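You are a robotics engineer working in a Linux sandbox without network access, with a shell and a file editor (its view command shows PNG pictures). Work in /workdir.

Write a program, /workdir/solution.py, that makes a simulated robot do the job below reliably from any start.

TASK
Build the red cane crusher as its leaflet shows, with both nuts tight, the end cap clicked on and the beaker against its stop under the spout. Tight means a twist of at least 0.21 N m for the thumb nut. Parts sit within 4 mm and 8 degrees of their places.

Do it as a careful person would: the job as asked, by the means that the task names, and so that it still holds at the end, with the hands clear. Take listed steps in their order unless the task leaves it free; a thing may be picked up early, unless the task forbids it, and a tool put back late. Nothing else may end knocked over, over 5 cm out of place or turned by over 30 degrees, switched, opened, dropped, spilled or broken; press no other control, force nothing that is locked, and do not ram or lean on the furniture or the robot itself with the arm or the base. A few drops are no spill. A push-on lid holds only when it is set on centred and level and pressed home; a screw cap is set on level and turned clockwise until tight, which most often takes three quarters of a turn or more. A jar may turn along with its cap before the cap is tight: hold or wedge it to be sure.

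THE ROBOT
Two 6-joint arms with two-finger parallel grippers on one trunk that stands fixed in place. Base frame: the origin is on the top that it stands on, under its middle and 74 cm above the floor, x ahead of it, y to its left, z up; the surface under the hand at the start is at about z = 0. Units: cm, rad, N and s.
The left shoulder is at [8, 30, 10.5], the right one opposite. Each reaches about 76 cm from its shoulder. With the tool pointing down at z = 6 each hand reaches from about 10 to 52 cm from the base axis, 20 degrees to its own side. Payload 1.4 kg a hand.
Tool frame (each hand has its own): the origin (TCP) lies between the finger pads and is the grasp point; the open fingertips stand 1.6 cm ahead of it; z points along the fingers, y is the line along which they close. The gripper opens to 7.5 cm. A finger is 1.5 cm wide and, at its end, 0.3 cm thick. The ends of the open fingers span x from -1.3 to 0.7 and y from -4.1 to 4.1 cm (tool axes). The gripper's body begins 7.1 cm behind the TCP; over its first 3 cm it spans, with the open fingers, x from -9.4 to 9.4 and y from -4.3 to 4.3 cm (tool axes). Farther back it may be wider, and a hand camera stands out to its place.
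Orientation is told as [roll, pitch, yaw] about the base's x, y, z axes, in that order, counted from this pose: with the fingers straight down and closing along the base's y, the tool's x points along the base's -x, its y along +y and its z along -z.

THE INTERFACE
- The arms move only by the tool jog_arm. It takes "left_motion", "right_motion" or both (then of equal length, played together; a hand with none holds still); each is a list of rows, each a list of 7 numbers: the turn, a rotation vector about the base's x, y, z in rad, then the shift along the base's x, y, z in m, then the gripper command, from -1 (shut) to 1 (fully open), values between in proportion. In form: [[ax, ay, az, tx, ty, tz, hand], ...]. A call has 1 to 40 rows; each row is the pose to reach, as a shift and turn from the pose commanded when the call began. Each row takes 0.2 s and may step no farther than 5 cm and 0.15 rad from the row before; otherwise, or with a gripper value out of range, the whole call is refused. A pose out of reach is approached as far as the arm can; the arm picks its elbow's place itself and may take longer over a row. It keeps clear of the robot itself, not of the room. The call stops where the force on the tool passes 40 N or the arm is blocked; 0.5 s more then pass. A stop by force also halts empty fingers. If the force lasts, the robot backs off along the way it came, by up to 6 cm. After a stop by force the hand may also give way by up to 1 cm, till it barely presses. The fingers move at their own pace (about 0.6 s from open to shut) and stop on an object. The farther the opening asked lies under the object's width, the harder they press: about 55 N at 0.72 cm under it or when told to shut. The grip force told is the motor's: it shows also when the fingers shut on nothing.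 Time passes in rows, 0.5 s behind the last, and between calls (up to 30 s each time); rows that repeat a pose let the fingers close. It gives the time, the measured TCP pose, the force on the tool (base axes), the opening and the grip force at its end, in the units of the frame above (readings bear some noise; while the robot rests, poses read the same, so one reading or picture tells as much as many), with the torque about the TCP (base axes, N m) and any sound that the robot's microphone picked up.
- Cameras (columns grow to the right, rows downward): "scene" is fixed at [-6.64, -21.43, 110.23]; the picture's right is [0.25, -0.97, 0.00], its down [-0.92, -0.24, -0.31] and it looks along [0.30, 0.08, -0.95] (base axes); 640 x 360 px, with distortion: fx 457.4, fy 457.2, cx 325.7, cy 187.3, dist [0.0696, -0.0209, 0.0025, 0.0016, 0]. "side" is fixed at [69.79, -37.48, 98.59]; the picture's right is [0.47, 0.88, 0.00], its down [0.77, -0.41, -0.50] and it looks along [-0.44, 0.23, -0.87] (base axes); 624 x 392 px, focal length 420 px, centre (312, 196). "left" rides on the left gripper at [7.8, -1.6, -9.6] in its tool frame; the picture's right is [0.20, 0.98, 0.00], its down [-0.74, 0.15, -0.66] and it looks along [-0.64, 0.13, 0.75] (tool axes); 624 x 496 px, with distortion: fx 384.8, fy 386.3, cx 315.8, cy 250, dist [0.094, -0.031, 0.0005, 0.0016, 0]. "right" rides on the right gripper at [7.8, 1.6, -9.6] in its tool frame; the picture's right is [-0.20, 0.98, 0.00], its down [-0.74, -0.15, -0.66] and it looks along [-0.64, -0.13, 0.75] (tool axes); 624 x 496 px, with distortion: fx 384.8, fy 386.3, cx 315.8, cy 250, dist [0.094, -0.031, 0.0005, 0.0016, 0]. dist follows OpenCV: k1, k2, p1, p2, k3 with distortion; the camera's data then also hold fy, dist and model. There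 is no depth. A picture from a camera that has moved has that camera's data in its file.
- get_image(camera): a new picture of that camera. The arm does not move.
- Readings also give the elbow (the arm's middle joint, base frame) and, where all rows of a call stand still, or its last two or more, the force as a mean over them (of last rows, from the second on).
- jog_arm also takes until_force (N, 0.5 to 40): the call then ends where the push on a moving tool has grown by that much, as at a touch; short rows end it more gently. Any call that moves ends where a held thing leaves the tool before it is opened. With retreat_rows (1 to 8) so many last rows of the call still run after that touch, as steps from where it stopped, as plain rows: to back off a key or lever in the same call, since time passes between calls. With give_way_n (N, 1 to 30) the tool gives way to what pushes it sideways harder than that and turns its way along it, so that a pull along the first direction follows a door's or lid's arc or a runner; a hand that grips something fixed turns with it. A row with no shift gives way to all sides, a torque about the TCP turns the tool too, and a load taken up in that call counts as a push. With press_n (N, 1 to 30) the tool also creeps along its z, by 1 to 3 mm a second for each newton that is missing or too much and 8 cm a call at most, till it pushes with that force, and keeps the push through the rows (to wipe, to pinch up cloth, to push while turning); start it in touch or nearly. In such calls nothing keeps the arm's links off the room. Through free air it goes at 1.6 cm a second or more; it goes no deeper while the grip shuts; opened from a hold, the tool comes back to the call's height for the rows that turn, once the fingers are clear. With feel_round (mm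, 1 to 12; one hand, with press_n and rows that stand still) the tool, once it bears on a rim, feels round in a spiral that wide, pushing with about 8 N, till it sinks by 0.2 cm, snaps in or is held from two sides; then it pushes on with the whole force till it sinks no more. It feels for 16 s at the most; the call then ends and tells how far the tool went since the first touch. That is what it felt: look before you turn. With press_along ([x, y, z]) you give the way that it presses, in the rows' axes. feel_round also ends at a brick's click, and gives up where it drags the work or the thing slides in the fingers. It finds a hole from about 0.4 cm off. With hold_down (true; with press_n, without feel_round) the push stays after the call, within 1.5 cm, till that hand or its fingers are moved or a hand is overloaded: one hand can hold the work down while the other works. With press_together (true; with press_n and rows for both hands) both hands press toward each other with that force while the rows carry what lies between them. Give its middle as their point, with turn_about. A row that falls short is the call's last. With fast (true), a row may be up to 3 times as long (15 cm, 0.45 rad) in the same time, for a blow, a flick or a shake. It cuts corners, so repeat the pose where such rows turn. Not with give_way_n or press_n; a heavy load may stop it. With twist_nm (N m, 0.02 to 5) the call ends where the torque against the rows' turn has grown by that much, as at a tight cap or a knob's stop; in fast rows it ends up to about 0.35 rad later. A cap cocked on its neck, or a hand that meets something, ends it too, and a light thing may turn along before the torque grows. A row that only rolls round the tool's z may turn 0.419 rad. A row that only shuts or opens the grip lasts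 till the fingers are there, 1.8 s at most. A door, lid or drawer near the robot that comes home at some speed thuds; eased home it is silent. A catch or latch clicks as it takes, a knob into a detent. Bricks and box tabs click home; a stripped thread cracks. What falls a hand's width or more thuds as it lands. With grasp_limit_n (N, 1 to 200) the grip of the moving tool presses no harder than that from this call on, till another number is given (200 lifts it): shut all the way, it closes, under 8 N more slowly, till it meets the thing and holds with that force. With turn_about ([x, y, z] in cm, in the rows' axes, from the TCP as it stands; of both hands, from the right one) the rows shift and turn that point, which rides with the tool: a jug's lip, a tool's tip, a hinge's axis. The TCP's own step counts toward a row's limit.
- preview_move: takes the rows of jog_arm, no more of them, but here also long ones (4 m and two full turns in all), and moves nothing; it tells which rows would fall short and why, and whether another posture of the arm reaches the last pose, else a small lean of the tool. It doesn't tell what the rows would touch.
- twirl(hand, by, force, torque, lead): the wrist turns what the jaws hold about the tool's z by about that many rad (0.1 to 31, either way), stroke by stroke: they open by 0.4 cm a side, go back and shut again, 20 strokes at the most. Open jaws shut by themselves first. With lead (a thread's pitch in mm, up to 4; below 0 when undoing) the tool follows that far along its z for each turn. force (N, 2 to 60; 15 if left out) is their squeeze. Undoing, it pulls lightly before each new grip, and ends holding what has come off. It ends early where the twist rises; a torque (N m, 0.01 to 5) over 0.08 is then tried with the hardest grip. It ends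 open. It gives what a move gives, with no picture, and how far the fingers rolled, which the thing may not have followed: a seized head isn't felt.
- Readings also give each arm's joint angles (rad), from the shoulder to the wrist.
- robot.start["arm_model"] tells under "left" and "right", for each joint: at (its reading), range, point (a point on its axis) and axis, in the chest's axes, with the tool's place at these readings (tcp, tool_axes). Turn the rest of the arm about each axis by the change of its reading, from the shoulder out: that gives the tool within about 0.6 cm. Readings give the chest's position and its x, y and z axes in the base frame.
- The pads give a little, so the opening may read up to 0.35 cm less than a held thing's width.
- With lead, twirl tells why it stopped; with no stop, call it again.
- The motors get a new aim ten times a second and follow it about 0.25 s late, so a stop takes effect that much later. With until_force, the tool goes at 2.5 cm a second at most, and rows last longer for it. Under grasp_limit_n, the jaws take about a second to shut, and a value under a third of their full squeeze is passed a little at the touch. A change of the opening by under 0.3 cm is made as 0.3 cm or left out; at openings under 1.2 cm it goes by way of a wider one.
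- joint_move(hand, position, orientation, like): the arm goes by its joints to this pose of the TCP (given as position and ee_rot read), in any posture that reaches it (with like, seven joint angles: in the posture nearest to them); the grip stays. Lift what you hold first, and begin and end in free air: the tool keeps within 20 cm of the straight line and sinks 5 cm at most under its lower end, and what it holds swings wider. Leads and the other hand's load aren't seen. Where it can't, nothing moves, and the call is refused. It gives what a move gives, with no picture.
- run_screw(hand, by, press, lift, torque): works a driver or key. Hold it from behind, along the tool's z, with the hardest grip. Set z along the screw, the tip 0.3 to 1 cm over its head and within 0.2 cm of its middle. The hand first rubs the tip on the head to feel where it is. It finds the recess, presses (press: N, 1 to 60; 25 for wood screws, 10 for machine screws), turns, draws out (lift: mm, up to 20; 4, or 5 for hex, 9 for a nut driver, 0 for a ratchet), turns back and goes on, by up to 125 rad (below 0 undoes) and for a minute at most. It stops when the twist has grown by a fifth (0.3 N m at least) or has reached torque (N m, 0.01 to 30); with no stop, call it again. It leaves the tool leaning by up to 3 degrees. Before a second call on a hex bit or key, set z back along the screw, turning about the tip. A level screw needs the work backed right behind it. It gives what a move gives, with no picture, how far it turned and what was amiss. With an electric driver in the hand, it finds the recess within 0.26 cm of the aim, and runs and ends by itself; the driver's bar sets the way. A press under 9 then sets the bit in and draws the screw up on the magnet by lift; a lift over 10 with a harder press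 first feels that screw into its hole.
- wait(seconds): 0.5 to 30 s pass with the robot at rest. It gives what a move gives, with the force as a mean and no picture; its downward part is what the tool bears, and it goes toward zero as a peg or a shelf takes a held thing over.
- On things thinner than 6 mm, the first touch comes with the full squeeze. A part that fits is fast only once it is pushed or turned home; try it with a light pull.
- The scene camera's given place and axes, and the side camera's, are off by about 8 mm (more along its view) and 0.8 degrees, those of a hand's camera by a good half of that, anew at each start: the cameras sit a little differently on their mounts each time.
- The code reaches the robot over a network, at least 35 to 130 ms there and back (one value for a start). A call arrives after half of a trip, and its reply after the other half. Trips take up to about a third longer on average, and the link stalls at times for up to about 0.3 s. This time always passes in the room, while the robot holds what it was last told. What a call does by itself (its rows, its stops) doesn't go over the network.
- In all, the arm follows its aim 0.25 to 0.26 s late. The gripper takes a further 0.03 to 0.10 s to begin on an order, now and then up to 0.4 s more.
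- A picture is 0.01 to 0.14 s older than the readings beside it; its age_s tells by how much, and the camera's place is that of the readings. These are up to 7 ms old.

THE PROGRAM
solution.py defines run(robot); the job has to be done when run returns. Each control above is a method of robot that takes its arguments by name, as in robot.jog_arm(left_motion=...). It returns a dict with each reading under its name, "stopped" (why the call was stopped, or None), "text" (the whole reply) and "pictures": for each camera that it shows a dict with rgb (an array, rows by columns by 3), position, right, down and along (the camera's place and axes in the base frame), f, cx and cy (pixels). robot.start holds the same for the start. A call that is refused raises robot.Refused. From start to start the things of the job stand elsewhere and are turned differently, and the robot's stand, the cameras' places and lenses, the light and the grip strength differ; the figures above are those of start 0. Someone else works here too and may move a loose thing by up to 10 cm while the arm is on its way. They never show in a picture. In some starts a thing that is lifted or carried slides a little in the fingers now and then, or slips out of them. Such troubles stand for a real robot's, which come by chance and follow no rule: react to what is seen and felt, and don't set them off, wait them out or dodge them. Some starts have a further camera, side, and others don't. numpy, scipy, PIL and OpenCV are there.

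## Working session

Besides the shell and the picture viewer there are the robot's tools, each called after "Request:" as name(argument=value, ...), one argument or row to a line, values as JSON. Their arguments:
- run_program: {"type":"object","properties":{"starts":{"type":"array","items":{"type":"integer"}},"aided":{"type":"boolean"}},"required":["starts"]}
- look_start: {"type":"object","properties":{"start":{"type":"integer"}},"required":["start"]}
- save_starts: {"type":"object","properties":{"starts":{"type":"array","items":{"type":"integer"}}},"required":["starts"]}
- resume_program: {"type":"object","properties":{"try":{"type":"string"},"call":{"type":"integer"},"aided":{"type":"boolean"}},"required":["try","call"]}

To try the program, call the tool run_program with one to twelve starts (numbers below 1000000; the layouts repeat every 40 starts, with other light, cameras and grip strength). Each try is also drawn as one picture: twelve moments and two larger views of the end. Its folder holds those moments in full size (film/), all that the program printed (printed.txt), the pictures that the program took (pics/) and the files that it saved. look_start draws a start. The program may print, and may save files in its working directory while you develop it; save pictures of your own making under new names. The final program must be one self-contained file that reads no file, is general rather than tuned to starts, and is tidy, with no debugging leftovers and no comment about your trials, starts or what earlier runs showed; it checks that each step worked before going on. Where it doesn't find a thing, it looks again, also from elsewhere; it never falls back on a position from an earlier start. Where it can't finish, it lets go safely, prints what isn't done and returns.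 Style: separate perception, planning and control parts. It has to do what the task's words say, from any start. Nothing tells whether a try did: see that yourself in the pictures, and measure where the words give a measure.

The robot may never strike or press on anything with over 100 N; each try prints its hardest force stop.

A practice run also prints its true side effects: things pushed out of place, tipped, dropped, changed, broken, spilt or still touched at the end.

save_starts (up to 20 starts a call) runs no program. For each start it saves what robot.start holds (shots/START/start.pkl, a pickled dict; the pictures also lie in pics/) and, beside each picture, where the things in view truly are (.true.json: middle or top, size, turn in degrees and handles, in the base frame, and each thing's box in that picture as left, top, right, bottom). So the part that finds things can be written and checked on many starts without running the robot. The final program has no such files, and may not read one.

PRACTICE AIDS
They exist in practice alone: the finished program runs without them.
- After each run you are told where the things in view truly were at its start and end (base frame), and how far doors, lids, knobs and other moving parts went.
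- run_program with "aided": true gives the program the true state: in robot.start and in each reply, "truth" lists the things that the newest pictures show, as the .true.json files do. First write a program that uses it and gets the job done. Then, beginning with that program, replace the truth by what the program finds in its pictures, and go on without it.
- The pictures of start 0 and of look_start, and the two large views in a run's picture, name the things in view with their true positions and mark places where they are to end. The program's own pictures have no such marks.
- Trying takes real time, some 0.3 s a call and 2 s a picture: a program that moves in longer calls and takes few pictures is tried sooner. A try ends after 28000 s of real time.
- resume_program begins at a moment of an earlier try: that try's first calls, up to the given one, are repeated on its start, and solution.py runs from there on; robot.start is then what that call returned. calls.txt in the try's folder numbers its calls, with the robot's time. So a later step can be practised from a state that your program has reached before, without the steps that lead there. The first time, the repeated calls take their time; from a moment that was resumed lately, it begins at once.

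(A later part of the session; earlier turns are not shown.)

View /workdir/tmp/a.png

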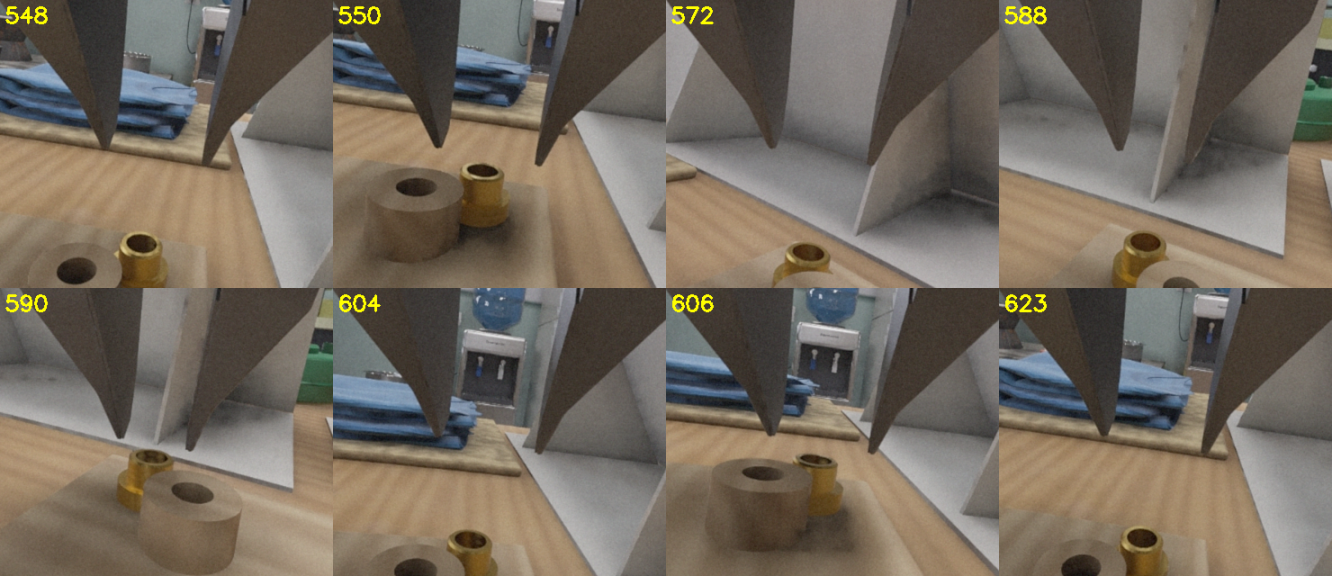

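```bash
cd /workdir; cat src/f_find.py
```

```text
# ======================================================================================================================
# Perception: finding things on the table
# ======================================================================================================================

TINTS = ("red", "brass", "grey", "black", "odd", "pale", "ribbed", "plumb")


def ramp(values, low, high):
    return np.clip((values - low) / (high - low), 0, 1)


def disc(radius):
    return cv2.getStructuringElement(cv2.MORPH_ELLIPSE, (2 * int(round(radius)) + 1,) * 2)


class Chart:
    """A grid over a part of the table."""

    def __init__(self, xs, ys, pitch):
        self.low, self.pitch = np.array([xs[0], ys[0]], float), pitch
        axes = [np.arange(*span, pitch) for span in (xs, ys)]
        self.places = lattice(*axes).reshape(len(axes[0]), -1, 2)

    def points(self, z):
        return np.dstack([self.places, np.full(self.places.shape[:2], z)])

    def read(self, values, points):
        cells = (np.reshape(points, (-1, np.shape(points)[-1]))[:, :2] - self.low) / self.pitch
        return ndimage.map_coordinates(values, cells.T, order=1, mode="nearest").reshape(np.shape(points)[:-1])

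    def peaks(self, values, least, apart):
        """Places and values of the peaks, the highest first."""
        top = (values >= cv2.dilate(values, disc(apart / self.pitch))) & (values > least)
        order = np.argsort(-values[top])
        return list(zip(self.places[top][order], values[top][order]))


def wood_hues(pictures):
    """For each hand, the warmth and the reddishness of the table's wood in its pictures."""
    points, found = Chart((10, 44), (-50, 60), 1.5).points(0.5).reshape(-1, 3), {}
    for picture in pictures:
        pixels = picture.project(points[picture.shows(points)])[0]
        if len(pixels):
            found.setdefault(picture.hand, []).append(sample(picture.hues(), pixels[None])[0, :, :2])
    return tuple(tuple(np.median(np.concatenate(found.get(hand) or found[OTHER[hand]]), 0)) for hand in HANDS)


@functools.lru_cache(10)
def tints_of(picture, wood):
    """How much (0 to 255) each pixel has of each of the tints, and last whether it is clear of the robot."""
    warmth, red, light = cv2.split(picture.hues() - np.float32([*wood[HANDS.index(picture.hand)], 0]))
    small = np.clip(cv2.resize(light, None, fx=0.25, fy=0.25) * 45, 0, 255).astype(np.uint8)
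    shade = cv2.resize(cv2.medianBlur(small, 31), tuple(picture.size)) / np.float32(45) - light
    ridges = picture.ridges()[BORDER:-BORDER, BORDER:-BORDER]
    down = -picture.frame.world()[2, :3]
    away = (np.dstack(np.meshgrid(*map(np.arange, picture.size))) - picture.centre) * down[2] - picture.focal * down[:2]
    angle = 2 * np.arctan2(away[..., 1], away[..., 0], dtype=np.float32)
    plumb = cv2.dilate(-ridges[..., 0] * np.cos(angle) - ridges[..., 1] * np.sin(angle), disc(2))
    ribs = cv2.magnitude(*cv2.split(cv2.blur(ridges, (17, 17))))
    tints = [ramp(red, 0.17, 0.32), ramp(-red, 0.07, 0.22), ramp(-warmth, 0.17, 0.33),
             ramp(shade, 0.1, 0.45) * ramp(-warmth, 0.05, 0.22), ramp(cv2.magnitude(warmth, 1.5 * red), 0.18, 0.3),
             ramp(-warmth, -0.12, 0.18), ramp(ribs, 0.25, 0.5), ramp(plumb, 0.3, 0.9), np.ones_like(red)]
    clear = picture.clear_of_robot()
    return np.array([(tint * clear).astype(np.uint8) for tint in tints])


def cover(kind, wood, at, picture, reach=0, step=2):
    """For each shift in a picture, by how much a part's silhouette takes in more of its tint than the ring round it
    does, weighed like an edge of the ring's length."""
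    hulls = [picture.project(carry(at, corners))[0] / step for corners in kind.hulls]
    low = np.concatenate(hulls).min(0) - 8 / step
    size = np.minimum(np.concatenate(hulls).max(0) + 8 / step - low, 400).astype(int) + 1
    inside = np.zeros(size[::-1], np.uint8)
    for pixels in hulls:
        cv2.fillConvexPoly(inside, cv2.convexHull(np.int32(8 * (pixels - low))), 1, shift=3)
    ring = cv2.dilate(inside, disc(6 / step)) - cv2.dilate(inside, disc(1 / step))
    *tints, clear = (cv2.warpAffine(tints_of(picture, wood)[k], np.c_[np.eye(2) / step, reach - low], size + 2 * reach)
                     for k in [TINTS.index(tint) for tint in kind.signs[:2]] + [-1])
    (own, area), (near, rim) = ([cv2.matchTemplate(layer, zone, cv2.TM_CCORR) / 255 for layer in (np.max(tints, 0), clear)]
                                for zone in (inside, ring))
    return (own / (area + 5) - near / (rim + 5)) * rim * np.float32(step ** 2 / 25)


def overview(pictures, wood, chart, levels, screens=(), asides=0.0):
    """The mean tints that the pictures show at the chart's points on each level, and how well these are seen. Where a
    level's aside is not zero, a tint has to show so far to the left and to the right of a point."""
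    sums = np.zeros((len(levels), *chart.places.shape[:2], len(TINTS) + 1), np.float32)
    for picture in pictures:
        eye = picture.eye()
        for level_sums, (z, aside) in zip(sums, np.broadcast(levels, asides)):
            rays = chart.points(z) - eye
            near = rays @ picture.frame.world()[:3, 2] > 0.65 * norm(rays)
            rays = rays[near]
            pixels = picture.project([eye + rays + step * unit(np.cross(rays, Z)) for step in {-aside, aside}])[0]
            weights = np.all((pixels > 2) & (pixels < picture.size - 3), (0, 2)) * np.minimum(1, 34 / norm(rays)) ** 2.5
            weights *= ramp(-unit(rays)[:, 2], 0.2, 0.6)
            weights[weights > 0] *= unhidden(eye + rays[weights > 0], eye, screens)
            columns, rows = np.clip(np.round(pixels).astype(int), 0, picture.size - 1).T
            level_sums[near] += tints_of(picture, wood)[:, rows, columns].min(-1).T * (weights[:, None] / 255)
    return dict(zip(TINTS, np.moveaxis(sums[..., :-1] / (sums[..., -1:] + 0.03), -1, 0))), sums[..., -1]


def find_rectangle(chart, values, half, angles, xs, ys, band=2.0):
    """The best fit, and its pose, of a rectangle whose values are higher than those round it, with its middle within
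    the given spans."""
    count = int((np.hypot(*half) + band) / chart.pitch)
    offsets, best = lattice(*[np.arange(-count, count + 1) * chart.pitch] * 2), (-1.0, None)
    allowed = np.all((chart.places > (xs[0], ys[0])) & (chart.places < (xs[1], ys[1])), -1)
    for angle in angles:
        beyond = (np.abs(offsets @ rot_about(Z, angle)[:2, :2]) - half).max(1).reshape(2 * count + 1, -1)
        inside, rim = (beyond < 0) & (beyond > -2 * band), (beyond > 0) & (beyond < band)
        kernel = (inside / inside.sum() - rim / rim.sum()).astype(np.float32)
        fit = cv2.filter2D(values, -1, kernel, borderType=cv2.BORDER_REPLICATE)[allowed]
        if fit.max() > best[0]:
            best = fit.max(), pose((*chart.places[allowed][fit.argmax()], 0)) @ spin(angle)
    return best


def find_tray(pictures):
    """The pose of the base's red tray on the table, roughly and but for half a turn."""
    chart = Chart((6, 52), (-36, 46), 0.5)
    tints, seen = overview(pictures, wood_hues(pictures), chart, [8.3])
    redness = (tints["red"][0] - 0.3) * ramp(seen[0], 0, 0.3)
    fit, at = find_rectangle(chart, redness, (10.5, 4.5), np.arange(0, 180, 3) * DEG, (10, 46), (-32, 42), 2.5)
    if fit < 0.15:
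        raise Trouble("the crusher's base is not to be seen")
    return at


def find_base(pictures):
    """The base's pose, as far as roughly calibrated pictures tell it."""
    tray = find_tray(pictures)

    def turned(angle):
        return Frame(tray @ spin(angle) @ pose((0, -3.2, 0)), doubt(DEG, 1.0))

    def fit(frame):
        found = [Outline(picture, BASE.shape, frame).scores(20) for picture in best]
        return sum(scores.max() for scores, _ in found) / (1 + sum(weight for _, weight in found))

    best = sorted(pictures, key=lambda picture: -Outline(picture, BASE.shape, turned(0)).share)[:6]
    angle = max(np.add.outer((0, 180), np.arange(-8, 9, 2)).ravel() * DEG, key=lambda a: fit(turned(a)))
    frame = max((turned(angle + more * DEG) for more in (-1, 0, 1)), key=fit)
    if fit(frame) < 0.25:
        raise Trouble("the crusher's base is not to be seen")
    return frame.at


@dataclass(eq=False)
class Part:
    kind: Kind
    frame: Frame
    seat: Seat = None

    def solids(self):
        return [solid.moved(self.frame.world()) for solid in self.kind.shape.rough]

    def screens(self):
        """Its solids that surely hide what lies behind them."""
        at = self.frame.world()
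        return [solid.moved(at) for solid in self.kind.shape.fine if solid.half.max() > 0.5 and solid.half.min() > 0.2]

    def middle(self):
        return carry(self.frame.world(), self.kind.shape.middle)

    def sit(self, seat, base, spread=1.0):
        """Makes the part ride in a seat of the base, turned about its axis as it is."""
        at = pose(seat.place) @ spin(yaw_of(inverse(base.frame.at) @ self.frame.world()))
        cov = doubt(np.array([2 * spread, 2 * spread, 3]) * DEG, np.array([0.15, 0.15, 0.3]) * spread)
        self.frame, self.seat = Frame(at, cov, base.frame), seat

    def loosen(self, at):
        self.frame, self.seat = Frame(at, doubt(3 * DEG, 0.2)), None


@dataclass(eq=False)
class Scene:
    """What stands on the table. `boards` and `stands` hold shapes with their frames."""
    base: Part = None
    wood: tuple = None
    boards: list = field(default_factory=list)
    stands: list = field(default_factory=list)
    clutter: list = field(default_factory=list)
    parts: list = field(default_factory=list)

    def things(self, without):
        return [part for part in [self.base] + self.parts if part and part not in without]

    def fixtures(self):
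        return self.clutter + [s.moved(frame.at) for shape, frame in self.boards + self.stands for s in shape.rough]

    def solids(self, without=()):
        return self.fixtures() + [s for part in self.things(without) for s in part.solids()]

    def screens(self, without=()):
        """The solids that surely hide what lies behind them."""
        return ([s.moved(frame.at) for shape, frame in self.stands for s in shape.rough[:1] + shape.rough[2:]]
                + [s for part in self.things(without) for s in part.screens()])

    def fitted(self, seat):
        return next((part for part in self.parts if part.seat is seat), None)

    def loose(self, kind):
        return [part for part in self.parts if part.kind is kind and not part.seat]

    def missing(self):
        return [kind for kind, count in COUNTS.items() if sum(part.kind is kind for part in self.parts) < count]

    def walls(self):
        """The tall solids that stay where they are."""
        return [solid for solid in self.solids(self.parts) + TRUNK[:-1] if solid.at[2, 3] + solid.half[2] > 3.2]

    def is_open(self, point, in_nook):
        """Whether a point lies clear of the walls and before the leaflets, or else in the nook behind one."""
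        for _, frame in self.stands:
            x, y, _ = carry(inverse(frame.at), point)
            if abs(y) < 22 and (x > 0 if abs(yaw_of(frame.at)) < 1 else x < (7 if in_nook else 18)):
                return False
        return min(solid.distance(point) for solid in self.walls()) > 0.5

    def floors(self, below):
        """The boxes, lower than a height, on whose tops parts may lie."""
        boxes = [solid.moved(frame.at) for shape, frame in self.boards for solid in shape.rough if not solid.round]
        boxes += [shape.rough[1].moved(frame.at) for shape, frame in self.stands] + self.base.solids()[:3:2]
        boxes += [part.solids()[0] for part in self.parts if part.kind is PLATE]
        return [box for box in boxes if box.at[2, 3] + box.half[2] < below]

    def ground(self, points, below=2.5):
        """The heights of the surfaces under points."""
        heights = np.zeros(np.shape(points)[:-1])
        for box in self.floors(below):
            over = np.all(np.abs(carry(inverse(box.at), points)[..., :2]) < box.half[:2], -1)
            heights = np.maximum(heights, over * (box.at[2, 3] + box.half[2]))
        return heights

    def levels(self, point, within, below=2.5):
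        """The heights of the surfaces near a point."""
        around = heading(np.arange(24) * np.pi / 12) * np.linspace(0, within, 5)[:, None, None]
        return np.unique(self.ground(point + around.reshape(-1, 3), below).round(2))


def grounded(scene, kind, at):
    """A part's pose, set on the level under it if it nearly stands there."""
    if abs(at[2, 2]) > np.cos(4.5 * DEG):
        at = turn_about(carry(at, kind.shape.middle), rot_onto(at[:3, 2], np.sign(at[2, 2]) * Z)) @ at
    corners = carry(at, kind.corners)
    lowest = corners[corners[:, 2] < corners[:, 2].min() + 0.05].mean(0)
    gap = min(corners[:, 2].min() - scene.levels(lowest, 6.0 if kind is PLATE else 1.5, lowest[2] + 0.5), key=abs)
    return shifted(at, -gap * Z) if abs(gap) < 0.35 else at


def best_views(pictures, point, size, count, screens):
    """The pictures that show a place best."""
    probes = point + size * np.r_[np.eye(3)[:2], -np.eye(3)[:2], [0 * Z]]

    def merit(picture):
        seen = picture.shows(probes)
        seen[seen] = unhidden(probes[seen], picture.eye(), screens)
        return seen.mean() ** 2 / norm(picture.eye() - point) * min(1.0, 0.3 + unit(picture.eye() - point)[2])

    merits = {picture: merit(picture) for picture in pictures if picture.faces(point, size)}
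    return [picture for picture in sorted(merits, key=merits.get, reverse=True) if merits[picture] > 0.003][:count]


def find_fixtures(scene, pictures):
    """Adds the two boards, the three leaflet stands and other large things to the scene."""
    y = scene.base.frame.at[1, 3]
    chart, screens = Chart((-6, 72), (y - 85, y + 95), 0.5), scene.screens()
    tints, seen = overview(pictures, scene.wood, chart, [0.0, BOARD_TOP], screens)

    def placed(shape, starts, span):
        views = best_views(pictures, carry(starts[0], shape.middle), 12, 10, ())
        shifts = lattice(*[np.arange(-half, half + 0.1, 0.15) for half in span], [0])
        at = max((seek(shape, start @ spin(turn), views[:6], shifts, screens) for start in starts
                  for turn in np.arange(-3, 3.1) * DEG), key=lambda found: found[0])[1]
        at = max((seek(shape, at @ spin(turn), views, shifts[norm(shifts) < 1], screens)
                  for turn in np.arange(-1, 1.1, 0.5) * DEG), key=lambda found: found[0])[1]
        return refine(shape, at, views, screens, doubt([1e-4, 1e-4, 0.03], [1, 1, 0.01]), (3, 3, 3, 2.5, 2))[1:]

    pale = np.minimum(tints["pale"][1], 0.6) * (1 - tints["red"][1]) + 0.5 * tints["red"][1]
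    for side, shape in BOARDS.items():
        spans = [(y + middle * side - 3.5, y + middle * side + 3.5) for middle in (31, 25, 37)]
        starts = [find_rectangle(chart, pale, (14, 14), np.arange(-21, 22, 1.5) * DEG, (16, 38), ys)[1] for ys in spans]
        fit, frame = placed(shape, starts, (1, 1))
        if fit > 0.3:
            scene.boards.append((shape, frame))
    odd, grey = (cv2.morphologyEx(tints[tint][0], cv2.MORPH_OPEN, disc(1.5 / chart.pitch)) for tint in ("odd", "grey"))
    wall = np.maximum.accumulate(grey * (chart.places[..., 0] > 42), 0)
    for turn, middle, inner in ((0, y + 9, y + 9), (np.pi, y + 56, y + 48), (np.pi, y - 38, y - 32)):
        at = find_rectangle(chart, wall, (4, 11), np.arange(-12, 13) * DEG, (46, 60), (inner - 1, inner + 1), 1.5)[1]
        at = at @ pose((-4, middle - inner, 0))
        fit, frame = 0.0, None
        for back in (0, 3, -3, 6):
            if fit < 0.42:
                starts = [at @ pose((back + (17.2 if turn else 0), along, 0)) @ spin(turn) for along in (0, -4, 4)]
                fit, frame = max(placed(STAND, starts, (1.5, 2.2)), (fit, frame), key=lambda found: found[0])
        scene.stands.append((STAND, frame))
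        if fit < 0.3:
            scene.clutter.append(block((-0.5, 18), (-27, 27), (0, 27)).moved(at))
    known = scene.solids() + TRUNK
    far = (np.abs(chart.places[..., 1] - y) > 50) & (seen[0] > 0.1)
    far &= np.min([solid.distance(chart.points(0.1)) for solid in known], 0) > 2
    large = cv2.morphologyEx(np.uint8((odd > 0.6) & far & (chart.places[..., 0] < 44)), cv2.MORPH_OPEN, disc(8))
    for outline in cv2.findContours(large, cv2.RETR_EXTERNAL, cv2.CHAIN_APPROX_SIMPLE)[0]:
        centre, size, angle = cv2.minAreaRect(np.float32(outline[:, 0, ::-1] * chart.pitch + chart.low))
        at = pose((*centre, 0)) @ spin(angle * DEG)
        scene.clutter += [Solid(at, np.r_[np.array(size) / 2 + rim, top], False) for rim, top in ((0, 9), (3, 1.5))]


def guesses(scene, kind, spot, upright):
    """Poses in which a kind may lie at a spot, each with the shifts over which to seek it."""
    below = spot[2] + 0.3 if kind.shape.size < 3 else 2.5
    for tilt in kind.rests:
        flat = tilt % 180 == 0
        if upright == (flat and kind.fold != 1):
            axes = rot_about(X, tilt * DEG)
            extent = norm(((kind.corners - kind.shape.middle) @ axes.T)[:, :2]).max()
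            span = 1.0 if extent < 1.8 else 1.6 if extent < 3.9 else 4.5
            steps = np.arange(-span, span + 0.01, 0.1 if span < 1.5 else 0.16)
            shifts = lattice(steps, steps, [0] if upright else scene.levels(spot, extent, below))
            if upright:
                shifts[:, 2] = scene.ground(spot + shifts, below)
            level = shifts[:, 2].mean()
            count = 1 if upright else int(9 * extent ** 0.85 * (1 if flat else min(1, abs(tilt) / 60)))
            for angle, own in lattice(np.arange(count) * 2 * np.pi / count, np.arange(3 if kind.fold > 1 else 1)):
                turned = rot_about(Z, angle) @ axes @ rot_about(Z, own * 10 * DEG)
                yield tilt, kind.resting(turned, spot, level), shifts - level * Z


def polish(shape, at, pictures, screens, bonus):
    """A better pose near a rough one, sought by turning the shape about one axis after the other."""
    shifts, step = lattice(*[np.arange(-0.6, 0.61, 0.1)] * 3), min(0.7 / shape.size, 0.2)
    for axis, turns in ((Z, (-1, 0, 1)), (None, (-2, -1, 0, 1, 2)), (Z, (-0.5, 0, 0.5))):
        axis = unit(np.cross(Z, at[:3, 2] + 0.01 * X)) if axis is None else axis
        turned = [turn_about(carry(at, shape.middle), rot(axis * turn * step)) @ at for turn in turns]
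        at = max((seek(shape, each, pictures, shifts, screens, bonus) for each in turned), key=lambda f: f[0])[1]
    return at


@dataclass(order=True)
class Match:
    """A part that may lie somewhere: the evidence for it, and how well it agrees with the pictures."""
    evidence: float = -np.inf
    fit: float = 0.0
    part: Part = field(default=None, compare=False)


def judge(scene, kind, at, views, screens, cov):
    """A kind's match with views, settled from a rough pose."""
    weight, fit, frame = refine(kind.shape, at, views, screens, cov, (3, 3, 2.5, 2))
    tinted = sum(cover(kind, scene.wood, frame.at, picture, 1).max() for picture in views)
    return Match((fit - 0.4) * weight + 0.7 * tinted, fit + 0.7 * tinted / (weight + 20), Part(kind, frame))


def identify(scene, pictures, spot, kinds, upright):
    """The best match of the kinds, upright or else, with what lies at a spot."""
    screens = [solid for solid in scene.screens() if solid.distance(spot) < 22]
    views = best_views(pictures, spot, 2.0, 5, screens)
    bonuses = {kind: functools.partial(cover, kind, scene.wood) for kind in kinds}
    tried = [(*seek(kind.shape, at, views[:3 if kind.shape.size < 3 else 2], shifts, screens, bonuses[kind]), kind, tilt)
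             for kind in kinds if len(views) > 1 for tilt, at, shifts in guesses(scene, kind, spot, upright)]
    cov = doubt(3 * DEG, [0.4, 0.4, 0.1]) if upright else doubt(6 * DEG, 0.4)
    chosen, best = [], Match()
    for _, at, kind, tilt in sorted(tried, key=lambda entry: -entry[0]):
        if len(chosen) < (3 if upright else 5) and chosen.count((kind, tilt)) < 2:
            chosen.append((kind, tilt))
            if not upright:
                at = polish(kind.shape, at, views[:3], screens, bonuses[kind])
            best = max(best, judge(scene, kind, at, views, screens, cov))
    if not upright and best.part and best.part.kind in ROLLS:
        either_way = best.part.frame.at @ turn_about(4.45 * Z, rot_about(X, np.array([0, np.pi])))
        best = max(judge(scene, kind, at, views, screens, cov) for kind in kinds if kind in ROLLS for at in either_way)
    return best


def sign_maps(scene, pictures, chart, on_crusher):
    """Maps of the signs of parts, each as (sign, levels, values on them, least value of a peak, distance of peaks).
    Beside the tints, the signs are the ribs of a lying roll and the plumb sides of a thin sleeve or a thick roll."""
    plain = [0.9, 2.3, 3.3, 4.2] + [8.8, 17.9] * on_crusher
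    levels, asides = np.array([(z, 0) for z in plain] + [(3, 0.94), (5.5, 0.94), (8, 0.94), (9.3, 0.59), (10.7, 0.59),
                                                         (3.7, 2.1), (6.3, 2.1)]).T
    tints, seen = overview(pictures, scene.wood, chart, levels, scene.screens(scene.parts), asides)
    tints = {tint: values * ramp(seen, 0, 0.8) for tint, values in tints.items()}

    def blurred(values, blur):
        return cv2.GaussianBlur(values, (0, 0), blur / chart.pitch)

    def opened(values, radius):
        return cv2.morphologyEx(values, cv2.MORPH_OPEN, disc(radius / chart.pitch))

    searches = [("brass", [0, 1], 0.1, 0.5), ("black", [0, 1], 0.15, 0.7), ("red", [1], 0.25, 2.0), ("grey", [1, 2], 0.18, 0.9)]
    searches += [(tint, [k], 0.25, 0.5) for tint in ("brass", "black") for k in (4, 5)] * on_crusher
    for tint, picked, least, blur in searches:
        maps = [blurred(values, blur) for values in tints[tint][picked]]
        yield tint, levels[picked], [each - 0.9 * opened(each, min(5 * blur, 7.0)) for each in maps], least, 3 * blur
    yield "ribbed", [2.5] * 2, [blurred(opened(blurred(each, 0.5), 1.2), 0.7) for each in tints["ribbed"][2:4]], 0.15, 3.0
    sleeve, shaft, body = (blurred(each.mean(0), 0.18) for each in np.split(tints["plumb"][-7:], (3, 5)))
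    yield "thin", [5.5], [sleeve], 0.42, 2.0
    yield "thick", [5.5], [np.sqrt(shaft * body)], 0.38, 3.0


def spots_in(scene, pictures, xs, ys, on_crusher=False):
    """Places that show a sign of a part, the clearest first, as (sign, point)."""
    chart, spots = Chart(xs, ys, 0.33), []
    for sign, levels, maps, least, apart in sign_maps(scene, pictures, chart, on_crusher):
        for place, value in chart.peaks(np.max(maps, 0), least, apart):
            point = np.r_[place, levels[np.argmax([chart.read(values, place) for values in maps])]]
            if scene.is_open(point, sign != "grey") and point[2] - scene.ground(point, point[2]) < 6.1:
                if sign == "red":
                    zone = [(middle - 8, middle + 8) for middle in place]
                    point[:2] = find_rectangle(chart, maps[0], (10, 3), np.arange(0, 180, 10) * DEG, *zone)[1][:2, 3]
                by_foot = sign != "brass" and min(solid.distance(point * [1, 1, 0]) for solid in FOOT_PLATES) < 2
                spots.append((value * {"brass": 2.0, "ribbed": 0.8}.get(sign, 1.0) * (0.3 if by_foot else 1), sign, point))
    return [spot[1:] for spot in sorted(spots, key=lambda spot: -spot[0])]


def kinds_at(scene, sign, spot):
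    """The missing kinds that may lie at a spot which no known part takes up."""
    if any(solid.distance(spot) < 0.9 for part in scene.parts for solid in part.solids()):
        return []
    return [kind for kind in scene.missing() if sign in kind.signs]


def has_room(scene, part):
    """Whether such a part is missing, and nothing known stands where it does."""
    inside = carry(part.frame.at, part.kind.balls[:, :3])
    return (part.kind in scene.missing() and inside[:, 2].min() > 0 and scene.is_open(part.middle(), True)
            and all(solid.distance(inside).min() > -0.1 for solid in scene.walls() + scene.floors(2.5))
            and all(solid.distance(part.middle()) > 0.5 for other in scene.parts for solid in other.solids()))


def accept(scene, match, fit, evidence):
    """Adds a match's part to the scene if it is good enough and has room there."""
    part = match.part
    if match.fit > fit and match.evidence > evidence and has_room(scene, part):
        part.frame = Frame(grounded(scene, part.kind, part.frame.at), doubt(3 * DEG, 0.2))
        scene.parts.append(part)
        log("ok", part.kind.name, part.middle(), round(match.evidence), match.fit, round(np.arccos(0.999999 * part.frame.at[2, 2]) / DEG))
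        return True
    return False


def find_plain_parts(scene, pictures, xs, ys, on_crusher=False):
    """Adds the missing parts that pictures of a zone show beyond doubt. Returns the spots at which others may lie."""
    spots = spots_in(scene, pictures, xs, ys, on_crusher)
    for sign, spot in spots[:80]:
        kinds = kinds_at(scene, sign, spot)
        if kinds and sign != "ribbed":
            match = identify(scene, pictures, spot, kinds, sign != "red")
            accept(scene, match, 0.62 if sign in ("thin", "thick") else 0.72, 70)
    return spots
```

```bash
cd /workdir; sed -n '200,203p' runs/026_start2/calls.txt | cut -c1-400; cat > tmp/a1.py <<'E'
exec(open('/workdir/dev/lib.py').read())
st=pickle.load(open('runs/026_start2/ck_195_s03.pkl','rb'))
A=Arm('left');A.values=st['values']['left'];print(A.values[:6]/DEG,A.values[18:21]/DEG,A.values[21:])
meta=pickle.load(open('runs/026_start2/meta.pkl','rb'))
N=Arm('left')
for m in meta:
    if 196<m['n']<266 and m['cam']=='left':
        L=m['last']
        if L['left_opening']>7.4: continue
        q=N.joints_for(pose(L['left_position'],rpy(L['left_ee_rot'])))
        p,r=N.balls(q,hand_balls('left',L['left_opening']))
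        n=len(hand_balls('left',1));up=slice(len(p)-7,len(p))
        g=[(s.distance(p[:-7])-r[:-7]) for s in TRUNK]
        gu=(norm(p[:n+2,None]-p[None,up])-r[:n+2,None]-r[up]).min(1)
        print(m['n'],L['left_position'],q,[f'{x.min():.1f}@{x.argmin()-n}' for x in g[2:3]+g[7:]],f'upper {gu.min():.1f}@{gu.argmin()-n}', 'ahead %.1f'%dot(p[n:n+2].mean(0)-N.foot()[:3,3],heading(-q[0])))
E
python3 tmp/a1.py
```

```text
200 445.1 s get_image
201 446.0 s jog_arm
202 454.1 s jog_arm
203 456.3 s jog_arm
[ 0.04 -0.22  0.36 -2.57 -1.16 -1.76] [ 0.19 -0.47 -0.04] [-1.02  0.18  0.54]
200 [8.64, 44.61, 6.6] [-2.07 -0.29  2.44  1.21  1.23  1.11] ['5.5@-105', '15.6@-102'] upper 3.8@-99 ahead 23.3
220 [6.65, 45.53, 6.76] [-2.13  0.05  2.26  1.35  1.26  1.08] ['7.9@-117', '17.5@-102'] upper 6.6@-105 ahead 27.8
222 [8.13, 44.74, 3.69] [-2.1   0.07  2.39  1.2   1.23  1.11] ['6.7@-112', '16.6@-102'] upper 5.8@-98 ahead 26.3
235 [9.8, 44.39, 6.92] [-1.85 -0.43  2.44  1.22  1.36  1.34] ['5.4@-106', '15.5@-102'] upper 3.5@-100 ahead 21.9
242 [7.7, 45.56, 7.03] [-1.9  -0.1   2.25  1.35  1.42  1.33] ['8.1@-122', '18.3@-102'] upper 6.6@-112 ahead 27.1
244 [8.59, 44.64, 3.91] [-1.88 -0.09  2.38  1.21  1.41  1.36] ['6.9@-106', '17.4@-102'] upper 5.7@-99 ahead 25.9
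261 [3.97, 46.18, 6.35] [-2.15  0.31  2.06  1.5   1.38  1.13] ['9.7@-160', '19.7@-29'] upper 9.3@-103 ahead 31.6
263 [5.76, 44.85, 3.96] [-2.1   0.29  2.2   1.37  1.37  1.18] ['8.3@-160', '18.4@-29'] upper 8.3@-13 ahead 29.5
```

```bash
cd /workdir; cat > tmp/a2.py <<'E'
exec(open('/workdir/dev/lib.py').read())
R=[]
for f in glob.glob('runs/*/meta.pkl'):
    try: meta=pickle.load(open(f,'rb'))
    except Exception: continue
    for m in meta:
        for h in HANDS:
            p=np.array(m['last'][h+'_position']);R.append((norm(p[:2]-(6,30*SIDE[h])),*p,SIDE[h]))
R=np.unique(np.round(R,1),axis=0);print(len(R))
for z in range(0,60,4):
    k=R[(R[:,3]>=z)&(R[:,3]<z+4)];print(z,len(k),k[:3].tolist())
print()
for s in range(40):
    if os.path.exists(f'tmp/scene{s}.pkl'):
        d=pickle.load(open(f'tmp/scene{s}.pkl','rb'));K={k.name:k for k in COUNTS}
        for n,a in d['parts']:
            c=carry(a,K[n].shape.middle)
            for h in HANDS:
                r=norm(c[:2]-(6,30*SIDE[h])-d['values'][h][21:23])
                if r<16.5: print(s,n,h[0],'%.1f'%r,c.round(0).tolist(),'t%.0f'%(np.arccos(a[2,2]*.99999)/DEG),end=' | ')
E
python3 tmp/a2.py; grep -l "robot's body" runs/*/log.txt
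```

```text
4228
0 10 [[14.9, 8.1, 44.7, 3.7, 1.0], [14.9, 8.6, 44.6, 3.9, 1.0], [23.0, 25.6, 42.1, 3.4, 1.0]]
4 243 [[10.9, 16.7, 27.7, 6.1, 1.0], [11.0, 16.7, 27.6, 6.2, 1.0], [11.1, 16.8, 27.6, 5.9, 1.0]]
8 172 [[13.2, 17.4, 36.8, 8.3, 1.0], [14.3, 16.4, 39.8, 8.3, 1.0], [14.4, 16.5, 39.9, 8.3, 1.0]]
12 653 [[11.9, 10.8, -19.1, 12.8, -1.0], [11.9, 17.8, 31.2, 14.7, 1.0], [12.2, 8.9, 18.1, 14.7, 1.0]]
16 320 [[10.8, 16.7, 28.7, 19.1, 1.0], [12.5, 2.4, 42.0, 16.6, 1.0], [13.1, 7.7, -17.0, 16.3, -1.0]]
20 481 [[15.1, 8.4, 15.1, 20.8, 1.0], [15.1, 21.1, 29.2, 21.1, 1.0], [15.5, 18.7, 21.1, 23.4, 1.0]]
24 1432 [[14.5, 17.5, 21.2, 24.3, 1.0], [14.5, 19.1, -36.3, 25.6, -1.0], [14.6, 17.6, 21.1, 24.5, 1.0]]
28 402 [[19.6, 20.3, 16.6, 28.7, 1.0], [21.4, 20.8, -45.6, 28.0, -1.0], [21.6, 18.1, 47.9, 28.9, 1.0]]
32 439 [[22.7, 16.5, -50.1, 33.7, -1.0], [22.9, 16.0, 50.6, 34.1, 1.0], [22.9, 16.1, 50.6, 34.1, 1.0]]
36 76 [[24.9, 17.3, -52.2, 36.0, -1.0], [24.9, 17.3, -52.2, 36.1, -1.0], [24.9, 17.4, -52.2, 36.0, -1.0]]
40 0 []
44 0 []
48 0 []
52 0 []
56 0 []

3 bush l 10.0 [16.0, 28.0, 2.0] t1 | 3 bush l 12.3 [16.0, 38.0, 2.0] t1 | 8 bush l 15.5 [18.0, 19.0, 2.0] t1 | 8 thumb nut r 13.3 [18.0, -35.0, 2.0] t1 | 8 thumb nut r 11.8 [17.0, -30.0, 2.0] t1 | 15 thumb nut r 16.0 [21.0, -32.0, 2.0] t0 | 15 bush l 15.8 [22.0, 33.0, 2.0] t0 | 15 bush l 10.8 [16.0, 26.0, 1.0] t5 | 16 thumb nut r 15.0 [19.0, -37.0, 2.0] t1 | 18 thumb nut r 14.8 [18.0, -39.0, 2.0] t2 | 18 bush l 12.8 [18.0, 24.0, 2.0] t1 | 19 thumb nut r 12.8 [18.0, -34.0, 2.0] t1 | 19 thumb nut r 14.9 [20.0, -25.0, 2.0] t0 | 19 bush l 13.3 [18.0, 36.0, 2.0] t0 | 21 thumb nut r 14.1 [18.0, -38.0, 2.0] t1 | 21 thumb nut r 10.2 [17.0, -32.0, 2.0] t1 | 21 gear r 11.7 [17.0, -25.0, 2.0] t22 | 21 bush l 8.1 [13.0, 29.0, 1.0] t180 |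 23 short roll l 14.1 [19.0, 24.0, 6.0] t1 | 30 short roll l 6.5 [5.0, 24.0, 3.0] t80 | 34 thumb nut r 13.0 [18.0, -36.0, 2.0] t1 | 34 bush l 16.2 [20.0, 23.0, 2.0] t1 | 34 end cap r 15.5 [17.0, -42.0, 2.0] t1 | runs/017_start3/log.txt
runs/026_start2/log.txt
```

```bash
cd /workdir; grep -B1 -A1 "robot's body" runs/017_start3/log.txt | cut -c1-200 | head; cat > tmp/a2.py <<'E'
exec(open('/workdir/dev/lib.py').read())
R=[]
for f in glob.glob('runs/*/meta.pkl'):
    try: meta=pickle.load(open(f,'rb'))
    except Exception: continue
    for m in meta:
        for h in HANDS:
            L=m['last'];t=pose(L[h+'_position'],rpy(L[h+'_ee_rot']));q=NOM[h].joints_for(t)
            R.append((*q,*t[:3,3],SIDE[h],'026_start2/' in f and 196<m['n']<266))
R=np.unique(np.round(R,2),axis=0);R=R[~np.isnan(R).any(1)];pickle.dump(R,open('tmp/poses.pkl','wb'))
k=R[(R[:,2]>2.3)&(R[:,8]<12)];print(len(k));print(k[np.argsort(-k[:,2])][:22])
k=R[(np.abs(R[:,0])>1.6)&(R[:,8]<15)];print(len(k));print(k[:20])
E
python3 tmp/a2.py
```

```text
sighted thumb nut [0.2  0.31 0.02] 105 0.87
  ! 272 jog_arm [('left hand out of reach, approached as far as the arm can', "row 2 (row 2: the arm would meet the robot's body; short by 1.0 cm and 0.0 rad)")]
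98
[[  0.9   -0.36   2.68   0.81   2.19  -1.64  25.85 -26.32   4.53  -1.     0.  ]
 [ -1.13  -0.3    2.65   0.78   0.91   1.44  25.01  38.34   4.99   1.     0.  ]
 [  0.83  -0.42   2.65   0.85   2.19  -1.74  26.7  -26.87   6.05  -1.     0.  ]
 [ -1.07  -0.36   2.61   0.82   0.91   1.53  25.98  37.76   6.71   1.     0.  ]
 [ -0.51  -0.58   2.58   0.75   1.85   0.62  20.8   40.78   4.13   1.     0.  ]
 [  1.04  -0.38   2.58   1.04   2.19  -1.47  24.19 -25.21   7.28  -1.     0.  ]
 [  0.56  -0.51   2.55   1.18   2.18   1.68  19.77 -28.37   4.45  -1.     0.  ]
 [ -1.25  -0.33   2.55   0.99   0.92   1.29  23.15  39.21   7.46   1.     0.  ]
 [  0.16  -0.42   2.54   0.41   0.7   -0.74  28.28 -15.37   8.37  -1.     0.  ]
 [ -0.55  -0.56   2.53   0.78   1.83   0.6   20.88  41.37   5.12   1.     0.  ]
 [ -0.99  -0.42   2.52   1.09   0.89  -1.6   19.79 -38.13   4.38  -1.     0.  ]
 [  0.56  -0.52   2.51   1.21   2.19   1.67  19.95 -28.43   5.41  -1.     0.  ]
 [ -0.12  -0.41   2.51   0.5    0.77  -0.93  31.3  -23.5    7.58  -1.     0.  ]
 [ -0.82  -0.53   2.5    1.04   1.63   0.65  16.29  38.57   5.01   1.     0.  ]
 [ -0.42  -0.66   2.5    0.93   1.89   0.71  20.27  39.11   7.02   1.     0.  ]
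 [ -1.37  -0.4    2.49   1.02   0.89  -1.51  16.14 -44.55   4.78  -1.     0.  ]
 [ -0.8   -0.53   2.49   1.04   1.64   0.66  16.45  38.61   5.03   1.     0.  ]
 [ -0.21  -0.46   2.49   1.02   2.07   1.37  20.98 -37.52   4.55  -1.     0.  ]
 [ -0.81  -0.53   2.49   1.04   1.64   0.66  16.36  38.62   5.     1.     0.  ]
 [  0.42  -0.39   2.48   0.65   1.49   0.51  24.58 -17.79   4.46  -1.     0.  ]
 [ -0.15  -0.52   2.48   1.19   1.16  -1.79  20.85  29.48   5.33   1.     0.  ]
 [ -0.91  -0.45   2.48   1.11   0.89  -1.5   20.65 -37.54   5.78  -1.     0.  ]]
33
[[ -2.15   0.31   2.06   1.5    1.38   1.13   3.97  46.18   6.35   1.     1.  ]
 [ -2.13   0.05   2.26   1.35   1.26   1.08   6.65  45.53   6.76   1.     1.  ]
 [ -2.12  -0.39   2.2    1.43   1.21   0.72   7.05 -44.53  13.49  -1.     0.  ]
 [ -2.11  -0.66   2.23   1.28   1.44   0.49   2.79  43.64  13.69   1.     0.  ]
 [ -2.1   -0.41   2.11   1.41   1.71   1.92  -1.95  47.09  13.14   1.     0.  ]
 [ -2.1    0.07   2.39   1.2    1.23   1.11   8.13  44.74   3.69   1.     1.  ]
 [ -2.1    0.29   2.2    1.37   1.37   1.18   5.76  44.85   3.96   1.     1.  ]
 [ -2.09   0.24   2.21   1.41   1.35   1.19   6.49  44.53   5.1    1.     0.  ]
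 [ -2.07  -0.29   2.44   1.21   1.23   1.11   8.64  44.61   6.6    1.     1.  ]
 [ -1.96  -0.62   2.22   1.41   1.57   1.81   4.15 -45.9   13.52  -1.     0.  ]
 [ -1.95  -0.66   2.25   1.39   1.38   1.29   8.08 -44.51  13.93  -1.     0.  ]
 [ -1.95  -0.66   2.25   1.4    1.38   1.29   8.08 -44.51  13.92  -1.     0.  ]
 [ -1.95  -0.61   2.22   1.41   1.57   1.83   4.29 -46.01  13.37  -1.     0.  ]
 [ -1.95  -0.61   2.22   1.41   1.57   1.83   4.29 -46.    13.36  -1.     0.  ]
 [ -1.95  -0.61   2.23   1.41   1.57   1.83   4.29 -46.    13.35  -1.     0.  ]
 [ -1.91  -0.58   2.24   1.44   1.39   1.72   8.1  -45.67  13.38  -1.     0.  ]
 [ -1.9   -0.1    2.25   1.35   1.42   1.33   7.7   45.56   7.03   1.     1.  ]
 [ -1.88  -0.09   2.38   1.21   1.41   1.36   8.59  44.64   3.91   1.     1.  ]
 [ -1.85  -0.43   2.44   1.22   1.36   1.34   9.8   44.39   6.92   1.     1.  ]
 [ -1.79  -0.65   2.25   1.39   1.58  -1.79  -1.72  44.05  13.25   1.     0.  ]]
```

```bash
cd /workdir; cat > tmp/a3.py <<'E'
exec(open('/workdir/dev/lib.py').read())
R=pickle.load(open('tmp/poses.pkl','rb'))
A=Arm('left');q=R[:,:6].copy()
T=A.tool(q)   # mirrored to left
lim=np.array([np.argmin(norm(R[:,6:9]-p)) for p in[(8.64,44.61,6.6),(8.13,44.74,3.69),(9.8,44.39,6.92),(8.59,44.64,3.91)]])
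F=A.frames(q);res=[]
def seg(p,a,b):
    t=np.clip(dot(p-a,b-a)/np.maximum(dot(b-a,b-a),1e-9),0,1);return norm(p-a-t[...,None]*(b-a))
tg={'axis':(np.array([6,30,0.]),np.array([6,30,10.5])),'sh':(F[:,1,:3,3],F[:,1,:3,3]),'upper':(F[:,1,:3,3],F[:,2,:3,3]),'s8':(np.array([8,30,10.5]),)*2,'bar':(np.array([0,-30,10.5]),np.array([0,30,10.5])),'bar6':(np.array([6,-30,10.5]),np.array([6,30,10.5])),'bar8':(np.array([8,-30,10.5]),np.array([8,30,10.5])),'ax0':(np.array([0,30,0.]),np.array([0,30,10.5]))}
for x,y,z in lattice(np.arange(-10,11,2.),[-4,0,4],np.arange(-24,3,2.)):
    p=carry(T,(x,y,z))
    for n,(a,b) in tg.items():
        d=seg(p,a,b);res.append((np.sum(d<d[lim].mean()-.8)+30*d[lim].std(),n,(x,y,z),d[lim],d.min()))
res.sort(key=lambda r:r[0])
for r in res[:14]: print(r)
for i in lim: print(carry(T[i],[(0,0,0),(-9.4,0,-7),(9,-1.8,-10.7),(-4.4,0,-17)]).round(1).tolist())
E
python3 tmp/a3.py | sed -e 's/np.float64//g' | cut -c1-200
```

```text
((1.7219167225511578), 'axis', ((-2.0), (4.0), (0.0)), array([10.54, 10.38, 10.43, 10.47]), (10.287622396955078))
((4.450340168578023), 'axis', ((-4.0), (4.0), (0.0)), array([10.36,  9.95, 10.09, 10.14]), (9.94443109865736))
((6.027498401047439), 'ax0', ((-6.0), (4.0), (-2.0)), array([10.52, 10.21, 10.72, 10.68]), (10.010468427537122))
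((6.577505799977109), 'axis', ((-4.0), (4.0), (-2.0)), array([10.49, 10.56, 10.15, 10.75]), (10.145366136305562))
((6.654422311031488), 'ax0', ((-4.0), (4.0), (-2.0)), array([11.26, 11.14, 11.65, 11.61]), (11.004849131482601))
((6.800434142747894), 'ax0', ((-4.0), (0.0), (-2.0)), array([14.93, 14.66, 15.18, 15.06]), (14.130868477533701))
((6.982670143963468), 'axis', ((-2.0), (4.0), (-2.0)), array([10.53, 10.82, 10.4 , 10.99]), (10.294331055934407))
((7.300757099142257), 'ax0', ((-8.0), (4.0), (-4.0)), array([10.09,  9.97, 10.05, 10.59]), (9.651059037811061))
((7.39446684409847), 'axis', ((-6.0), (4.0), (0.0)), array([10.51,  9.82, 10.12, 10.18]), (9.365171087879027))
((7.5907532673982905), 'ax0', ((-6.0), (0.0), (-4.0)), array([14.31, 14.23, 14.41, 14.8 ]), (13.587306809738001))
((7.674535035385132), 'axis', ((-4.0), (0.0), (-2.0)), array([14.47, 14.34, 14.14, 14.55]), (13.047922880272656))
((7.88762406400471), 'ax0', ((-4.0), (0.0), (-4.0)), array([14.78, 14.88, 15.07, 15.47]), (14.711583694957616))
((8.11131384919801), 'axis', ((-2.0), (4.0), (2.0)), array([10.6 , 10.05, 10.49,  9.98]), (9.614957840307143))
((8.328004663216806), 'ax0', ((-6.0), (4.0), (-4.0)), array([10.4 , 10.48, 10.61, 11.11]), (10.397505421859268))
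[[8.6, 44.6, 6.6], [-2.8, 44.0, 9.4], [12.5, 47.4, 19.9], [-2.1, 44.6, 20.5]]
[[8.2, 44.6, 3.7], [-3.4, 44.1, 4.9], [10.1, 50.8, 16.2], [-4.4, 47.6, 15.5]]
[[9.9, 44.3, 6.9], [-0.8, 43.9, 11.7], [16.1, 46.9, 19.3], [1.8, 44.5, 22.5]]
[[8.6, 44.5, 3.8], [-2.2, 45.0, 8.2], [14.4, 50.7, 15.2], [-0.0, 48.6, 18.6]]
```

```bash
cd /workdir; grep -B8 -A3 "robot's body" runs/017_start3/log.txt | cut -c1-160 | head -20; cat >> tmp/a3.py <<'E'
print('----')
pts=lattice([-2,0],[-4,0,4],[0]);d=np.array([seg(carry(T,p),*tg['axis']) for p in pts]).T
for i in np.argsort(d.min(1))[:14]: print(R[i,6:10],d[i].round(1),q[i].round(1),T[i,2,2].round(2))
meta=pickle.load(open('runs/017_start3/meta.pkl','rb'))
for m in meta:
    if 265<m['n']<276: L=m['last'];print(m['n'],L['left_position'],L['left_ee_rot'],L['left_opening'],L['right_position'])
E
python3 tmp/a3.py | sed -n '/----/,$p' | cut -c1-200
```

```text
plan thumb nut 1.0 1.0
LEG left -37.5
sighted thumb nut [0.2  0.31 0.02] 105 0.87
  ! 272 jog_arm [('left hand out of reach, approached as far as the arm can', "row 2 (row 2: the arm would meet the robot's body; short by 1.0 cm and 0.0 rad)")
----
[16.68 27.69  6.11  1.  ] [15.1 12.3 10.3 13.9 10.8  8.5] [-0.1 -0.4  2.4  1.2  1.5  0.5] -0.99
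[16.83 27.57  5.88  1.  ] [15.3 12.5 10.5 14.1 11.   8.7] [-0.1 -0.4  2.4  1.2  1.5  0.5] -0.99
[16.72 27.59  6.17  1.  ] [15.4 12.6 10.6 14.3 11.1  8.7] [-0.1 -0.4  2.4  1.2  1.5  0.5] -0.99
[ 14.94 -39.34  12.95  -1.  ] [ 8.8 12.8 16.8  9.2 13.1 17. ] [-0.2 -0.6  2.3  1.4  1.8 -1.1] -0.97
[ 13.31 -19.6   13.75  -1.  ] [ 9.4 13.3 17.2  9.1 13.1 17.1] [ 1.2 -0.7  2.2  1.4  1.5 -1.4] -0.98
[17.41 28.13  4.6   1.  ] [15.6 12.9 11.1 14.4 11.4  9.2] [-0.1 -0.3  2.4  1.1  1.5  0.4] -0.99
[17.39 28.11  4.61  1.  ] [15.6 12.9 11.1 14.3 11.4  9.2] [-0.1 -0.3  2.4  1.1  1.5  0.4] -0.99
[17.45 28.06  4.64  1.  ] [15.7 13.  11.1 14.4 11.4  9.3] [-0.1 -0.3  2.4  1.1  1.5  0.4] -0.99
[ 13.4  -19.49  13.82  -1.  ] [ 9.6 13.5 17.5  9.4 13.4 17.3] [ 1.2 -0.7  2.2  1.4  1.5 -1.4] -0.98
[ 13.4  -19.48  13.84  -1.  ] [ 9.6 13.5 17.5  9.4 13.4 17.3] [ 1.2 -0.7  2.2  1.4  1.5 -1.4] -0.98
[ 14.31 -18.68  12.56  -1.  ] [ 9.6 13.5 17.4 10.4 14.  17.8] [ 1.3 -0.6  2.2  1.4  1.6 -1.6] -1.0
[ 10.81 -19.11  12.75  -1.  ] [16.6 13.8 11.5 15.5 12.3  9.8] [ 1.3 -0.6  2.2  1.4  1.9  1. ] -0.94
[ 14.3  -18.64  12.57  -1.  ] [ 9.9 13.7 17.6 10.7 14.3 18. ] [ 1.3 -0.6  2.2  1.4  1.6 -1.6] -1.0
[ 19.86 -30.46  13.38  -1.  ] [ 9.9 13.8 17.7 10.5 14.2 18.1] [ 0.4 -0.9  2.4  1.3  1.7 -1.4] -0.94
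271 [16.6, -14.8, 7.26] [0.072, 0.606, 3.086] 4.86 [17.24, -51.32, 34.75]
```

```bash
cd /workdir; ./lg.sh 026_start4 18 19 '^(slide|  v|measure|off|side)' 330 | head -14;  ./lg.sh 026_start4 10 11 '^(slide|  v|measure|off|side)' 330 | head -18; ls runs/026_start4 | grep -v "^v\|^ck"; python3 - <<'E'
import pickle
for r in ['026_start4']:
    m=pickle.load(open(f'runs/{r}/meta.pkl','rb'))
    st=pickle.load(open(f'runs/{r}/scene.pkl','rb'));print(st['base'][:3,3])
E
```

```text
LEG 18 end cap right [15.89 -44.51 1.83] 37.5 (0, 0, 0.75) False 3.25
sighted end cap [-0. 0.13 0.01] 63 0.9
sighted end cap [0.11 0. 0.05] 69 0.84
at grasp [-0.01 -0.07 -0.09]
closed end cap -0.14 49.1
hold 0.71 [-0.07 1.08 0.05 0.04 -0. -0.01]
 ! 1054 jog_arm [('stopped', 'stopped in row 9 (right hand): the held thing left the tool; the commanded pose is now the measured one'), ('heard', 'thud, thud')]
TROUBLE the right arm stopped on its way (stopped in row 9 (right hand): the held thing left the tool; the commanded pose is now the measured one)
inspect [33.62 -45.03 2.4] 3 3 end cap -40.95 0.15
inspect [48.32 -54.42 2.3] 12 3 end cap -14.19 0.32
inspect [55.14 35.37 0.9] 36 3 end cap 7.91 0.45
inspect [51.18 -56.37 0.9] 36 3 end cap 15.77 0.48
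inspect [50.85 -33.27 0.9] 39 3 end cap -1.54 0.33
inspect [29.07 21.84 2.3] 41 4 end cap -14.12 0.27
LEG 10 bush left [22.93 35.36 2.03] 37.5 (0, 0, 1.4) False 4.4
sighted bush [0.11 -0.2 0.08] 101 0.79
sighted bush [-0.04 0.06 0.11] 115 0.77
at grasp [-0.05 -0. -0.18]
closed bush -0.32 55.5
hold 0.74 [-0.12 -0.08 0.09 -0.03 -0.03 0.03]
 ! 386 jog_arm [('stopped', 'stopped in row 20 (left hand): the held thing left the tool; the commanded pose is now the measured one'), ('heard', 'thud')]
TROUBLE the left arm stopped on its way (stopped in row 20 (left hand): the held thing left the tool; the commanded pose is now the measured one)
inspect [40.43 6.66 1.2] 3 3 bush 192.63 1.05
ok bush [40.48 7.33 0.85] 193 1.05 180
plan bush 0.4 6.4
plan bush 3.2 8.5
LEG 10 bush left [16.88 34.98 2.03] -7.5 (0, 0, 1.4) True 6.72
sighted bush [-0.04 -0.01 0.16] 107 0.9
sighted bush [0.07 -0.06 0.07] 125 0.92
at grasp [0.12 -0. 0.01]
closed bush -0.17 46.1
hold 0.8 [-0.14 0.02 -0.02 -0.06 -0.06 -0.04]
calls.txt
film
film.png
keep
log.txt
meta.pkl
pics
printed.txt
scene.pkl
solution.py
[ 3.41888370e+01 -5.23063409e+00  1.64605508e-02]
```

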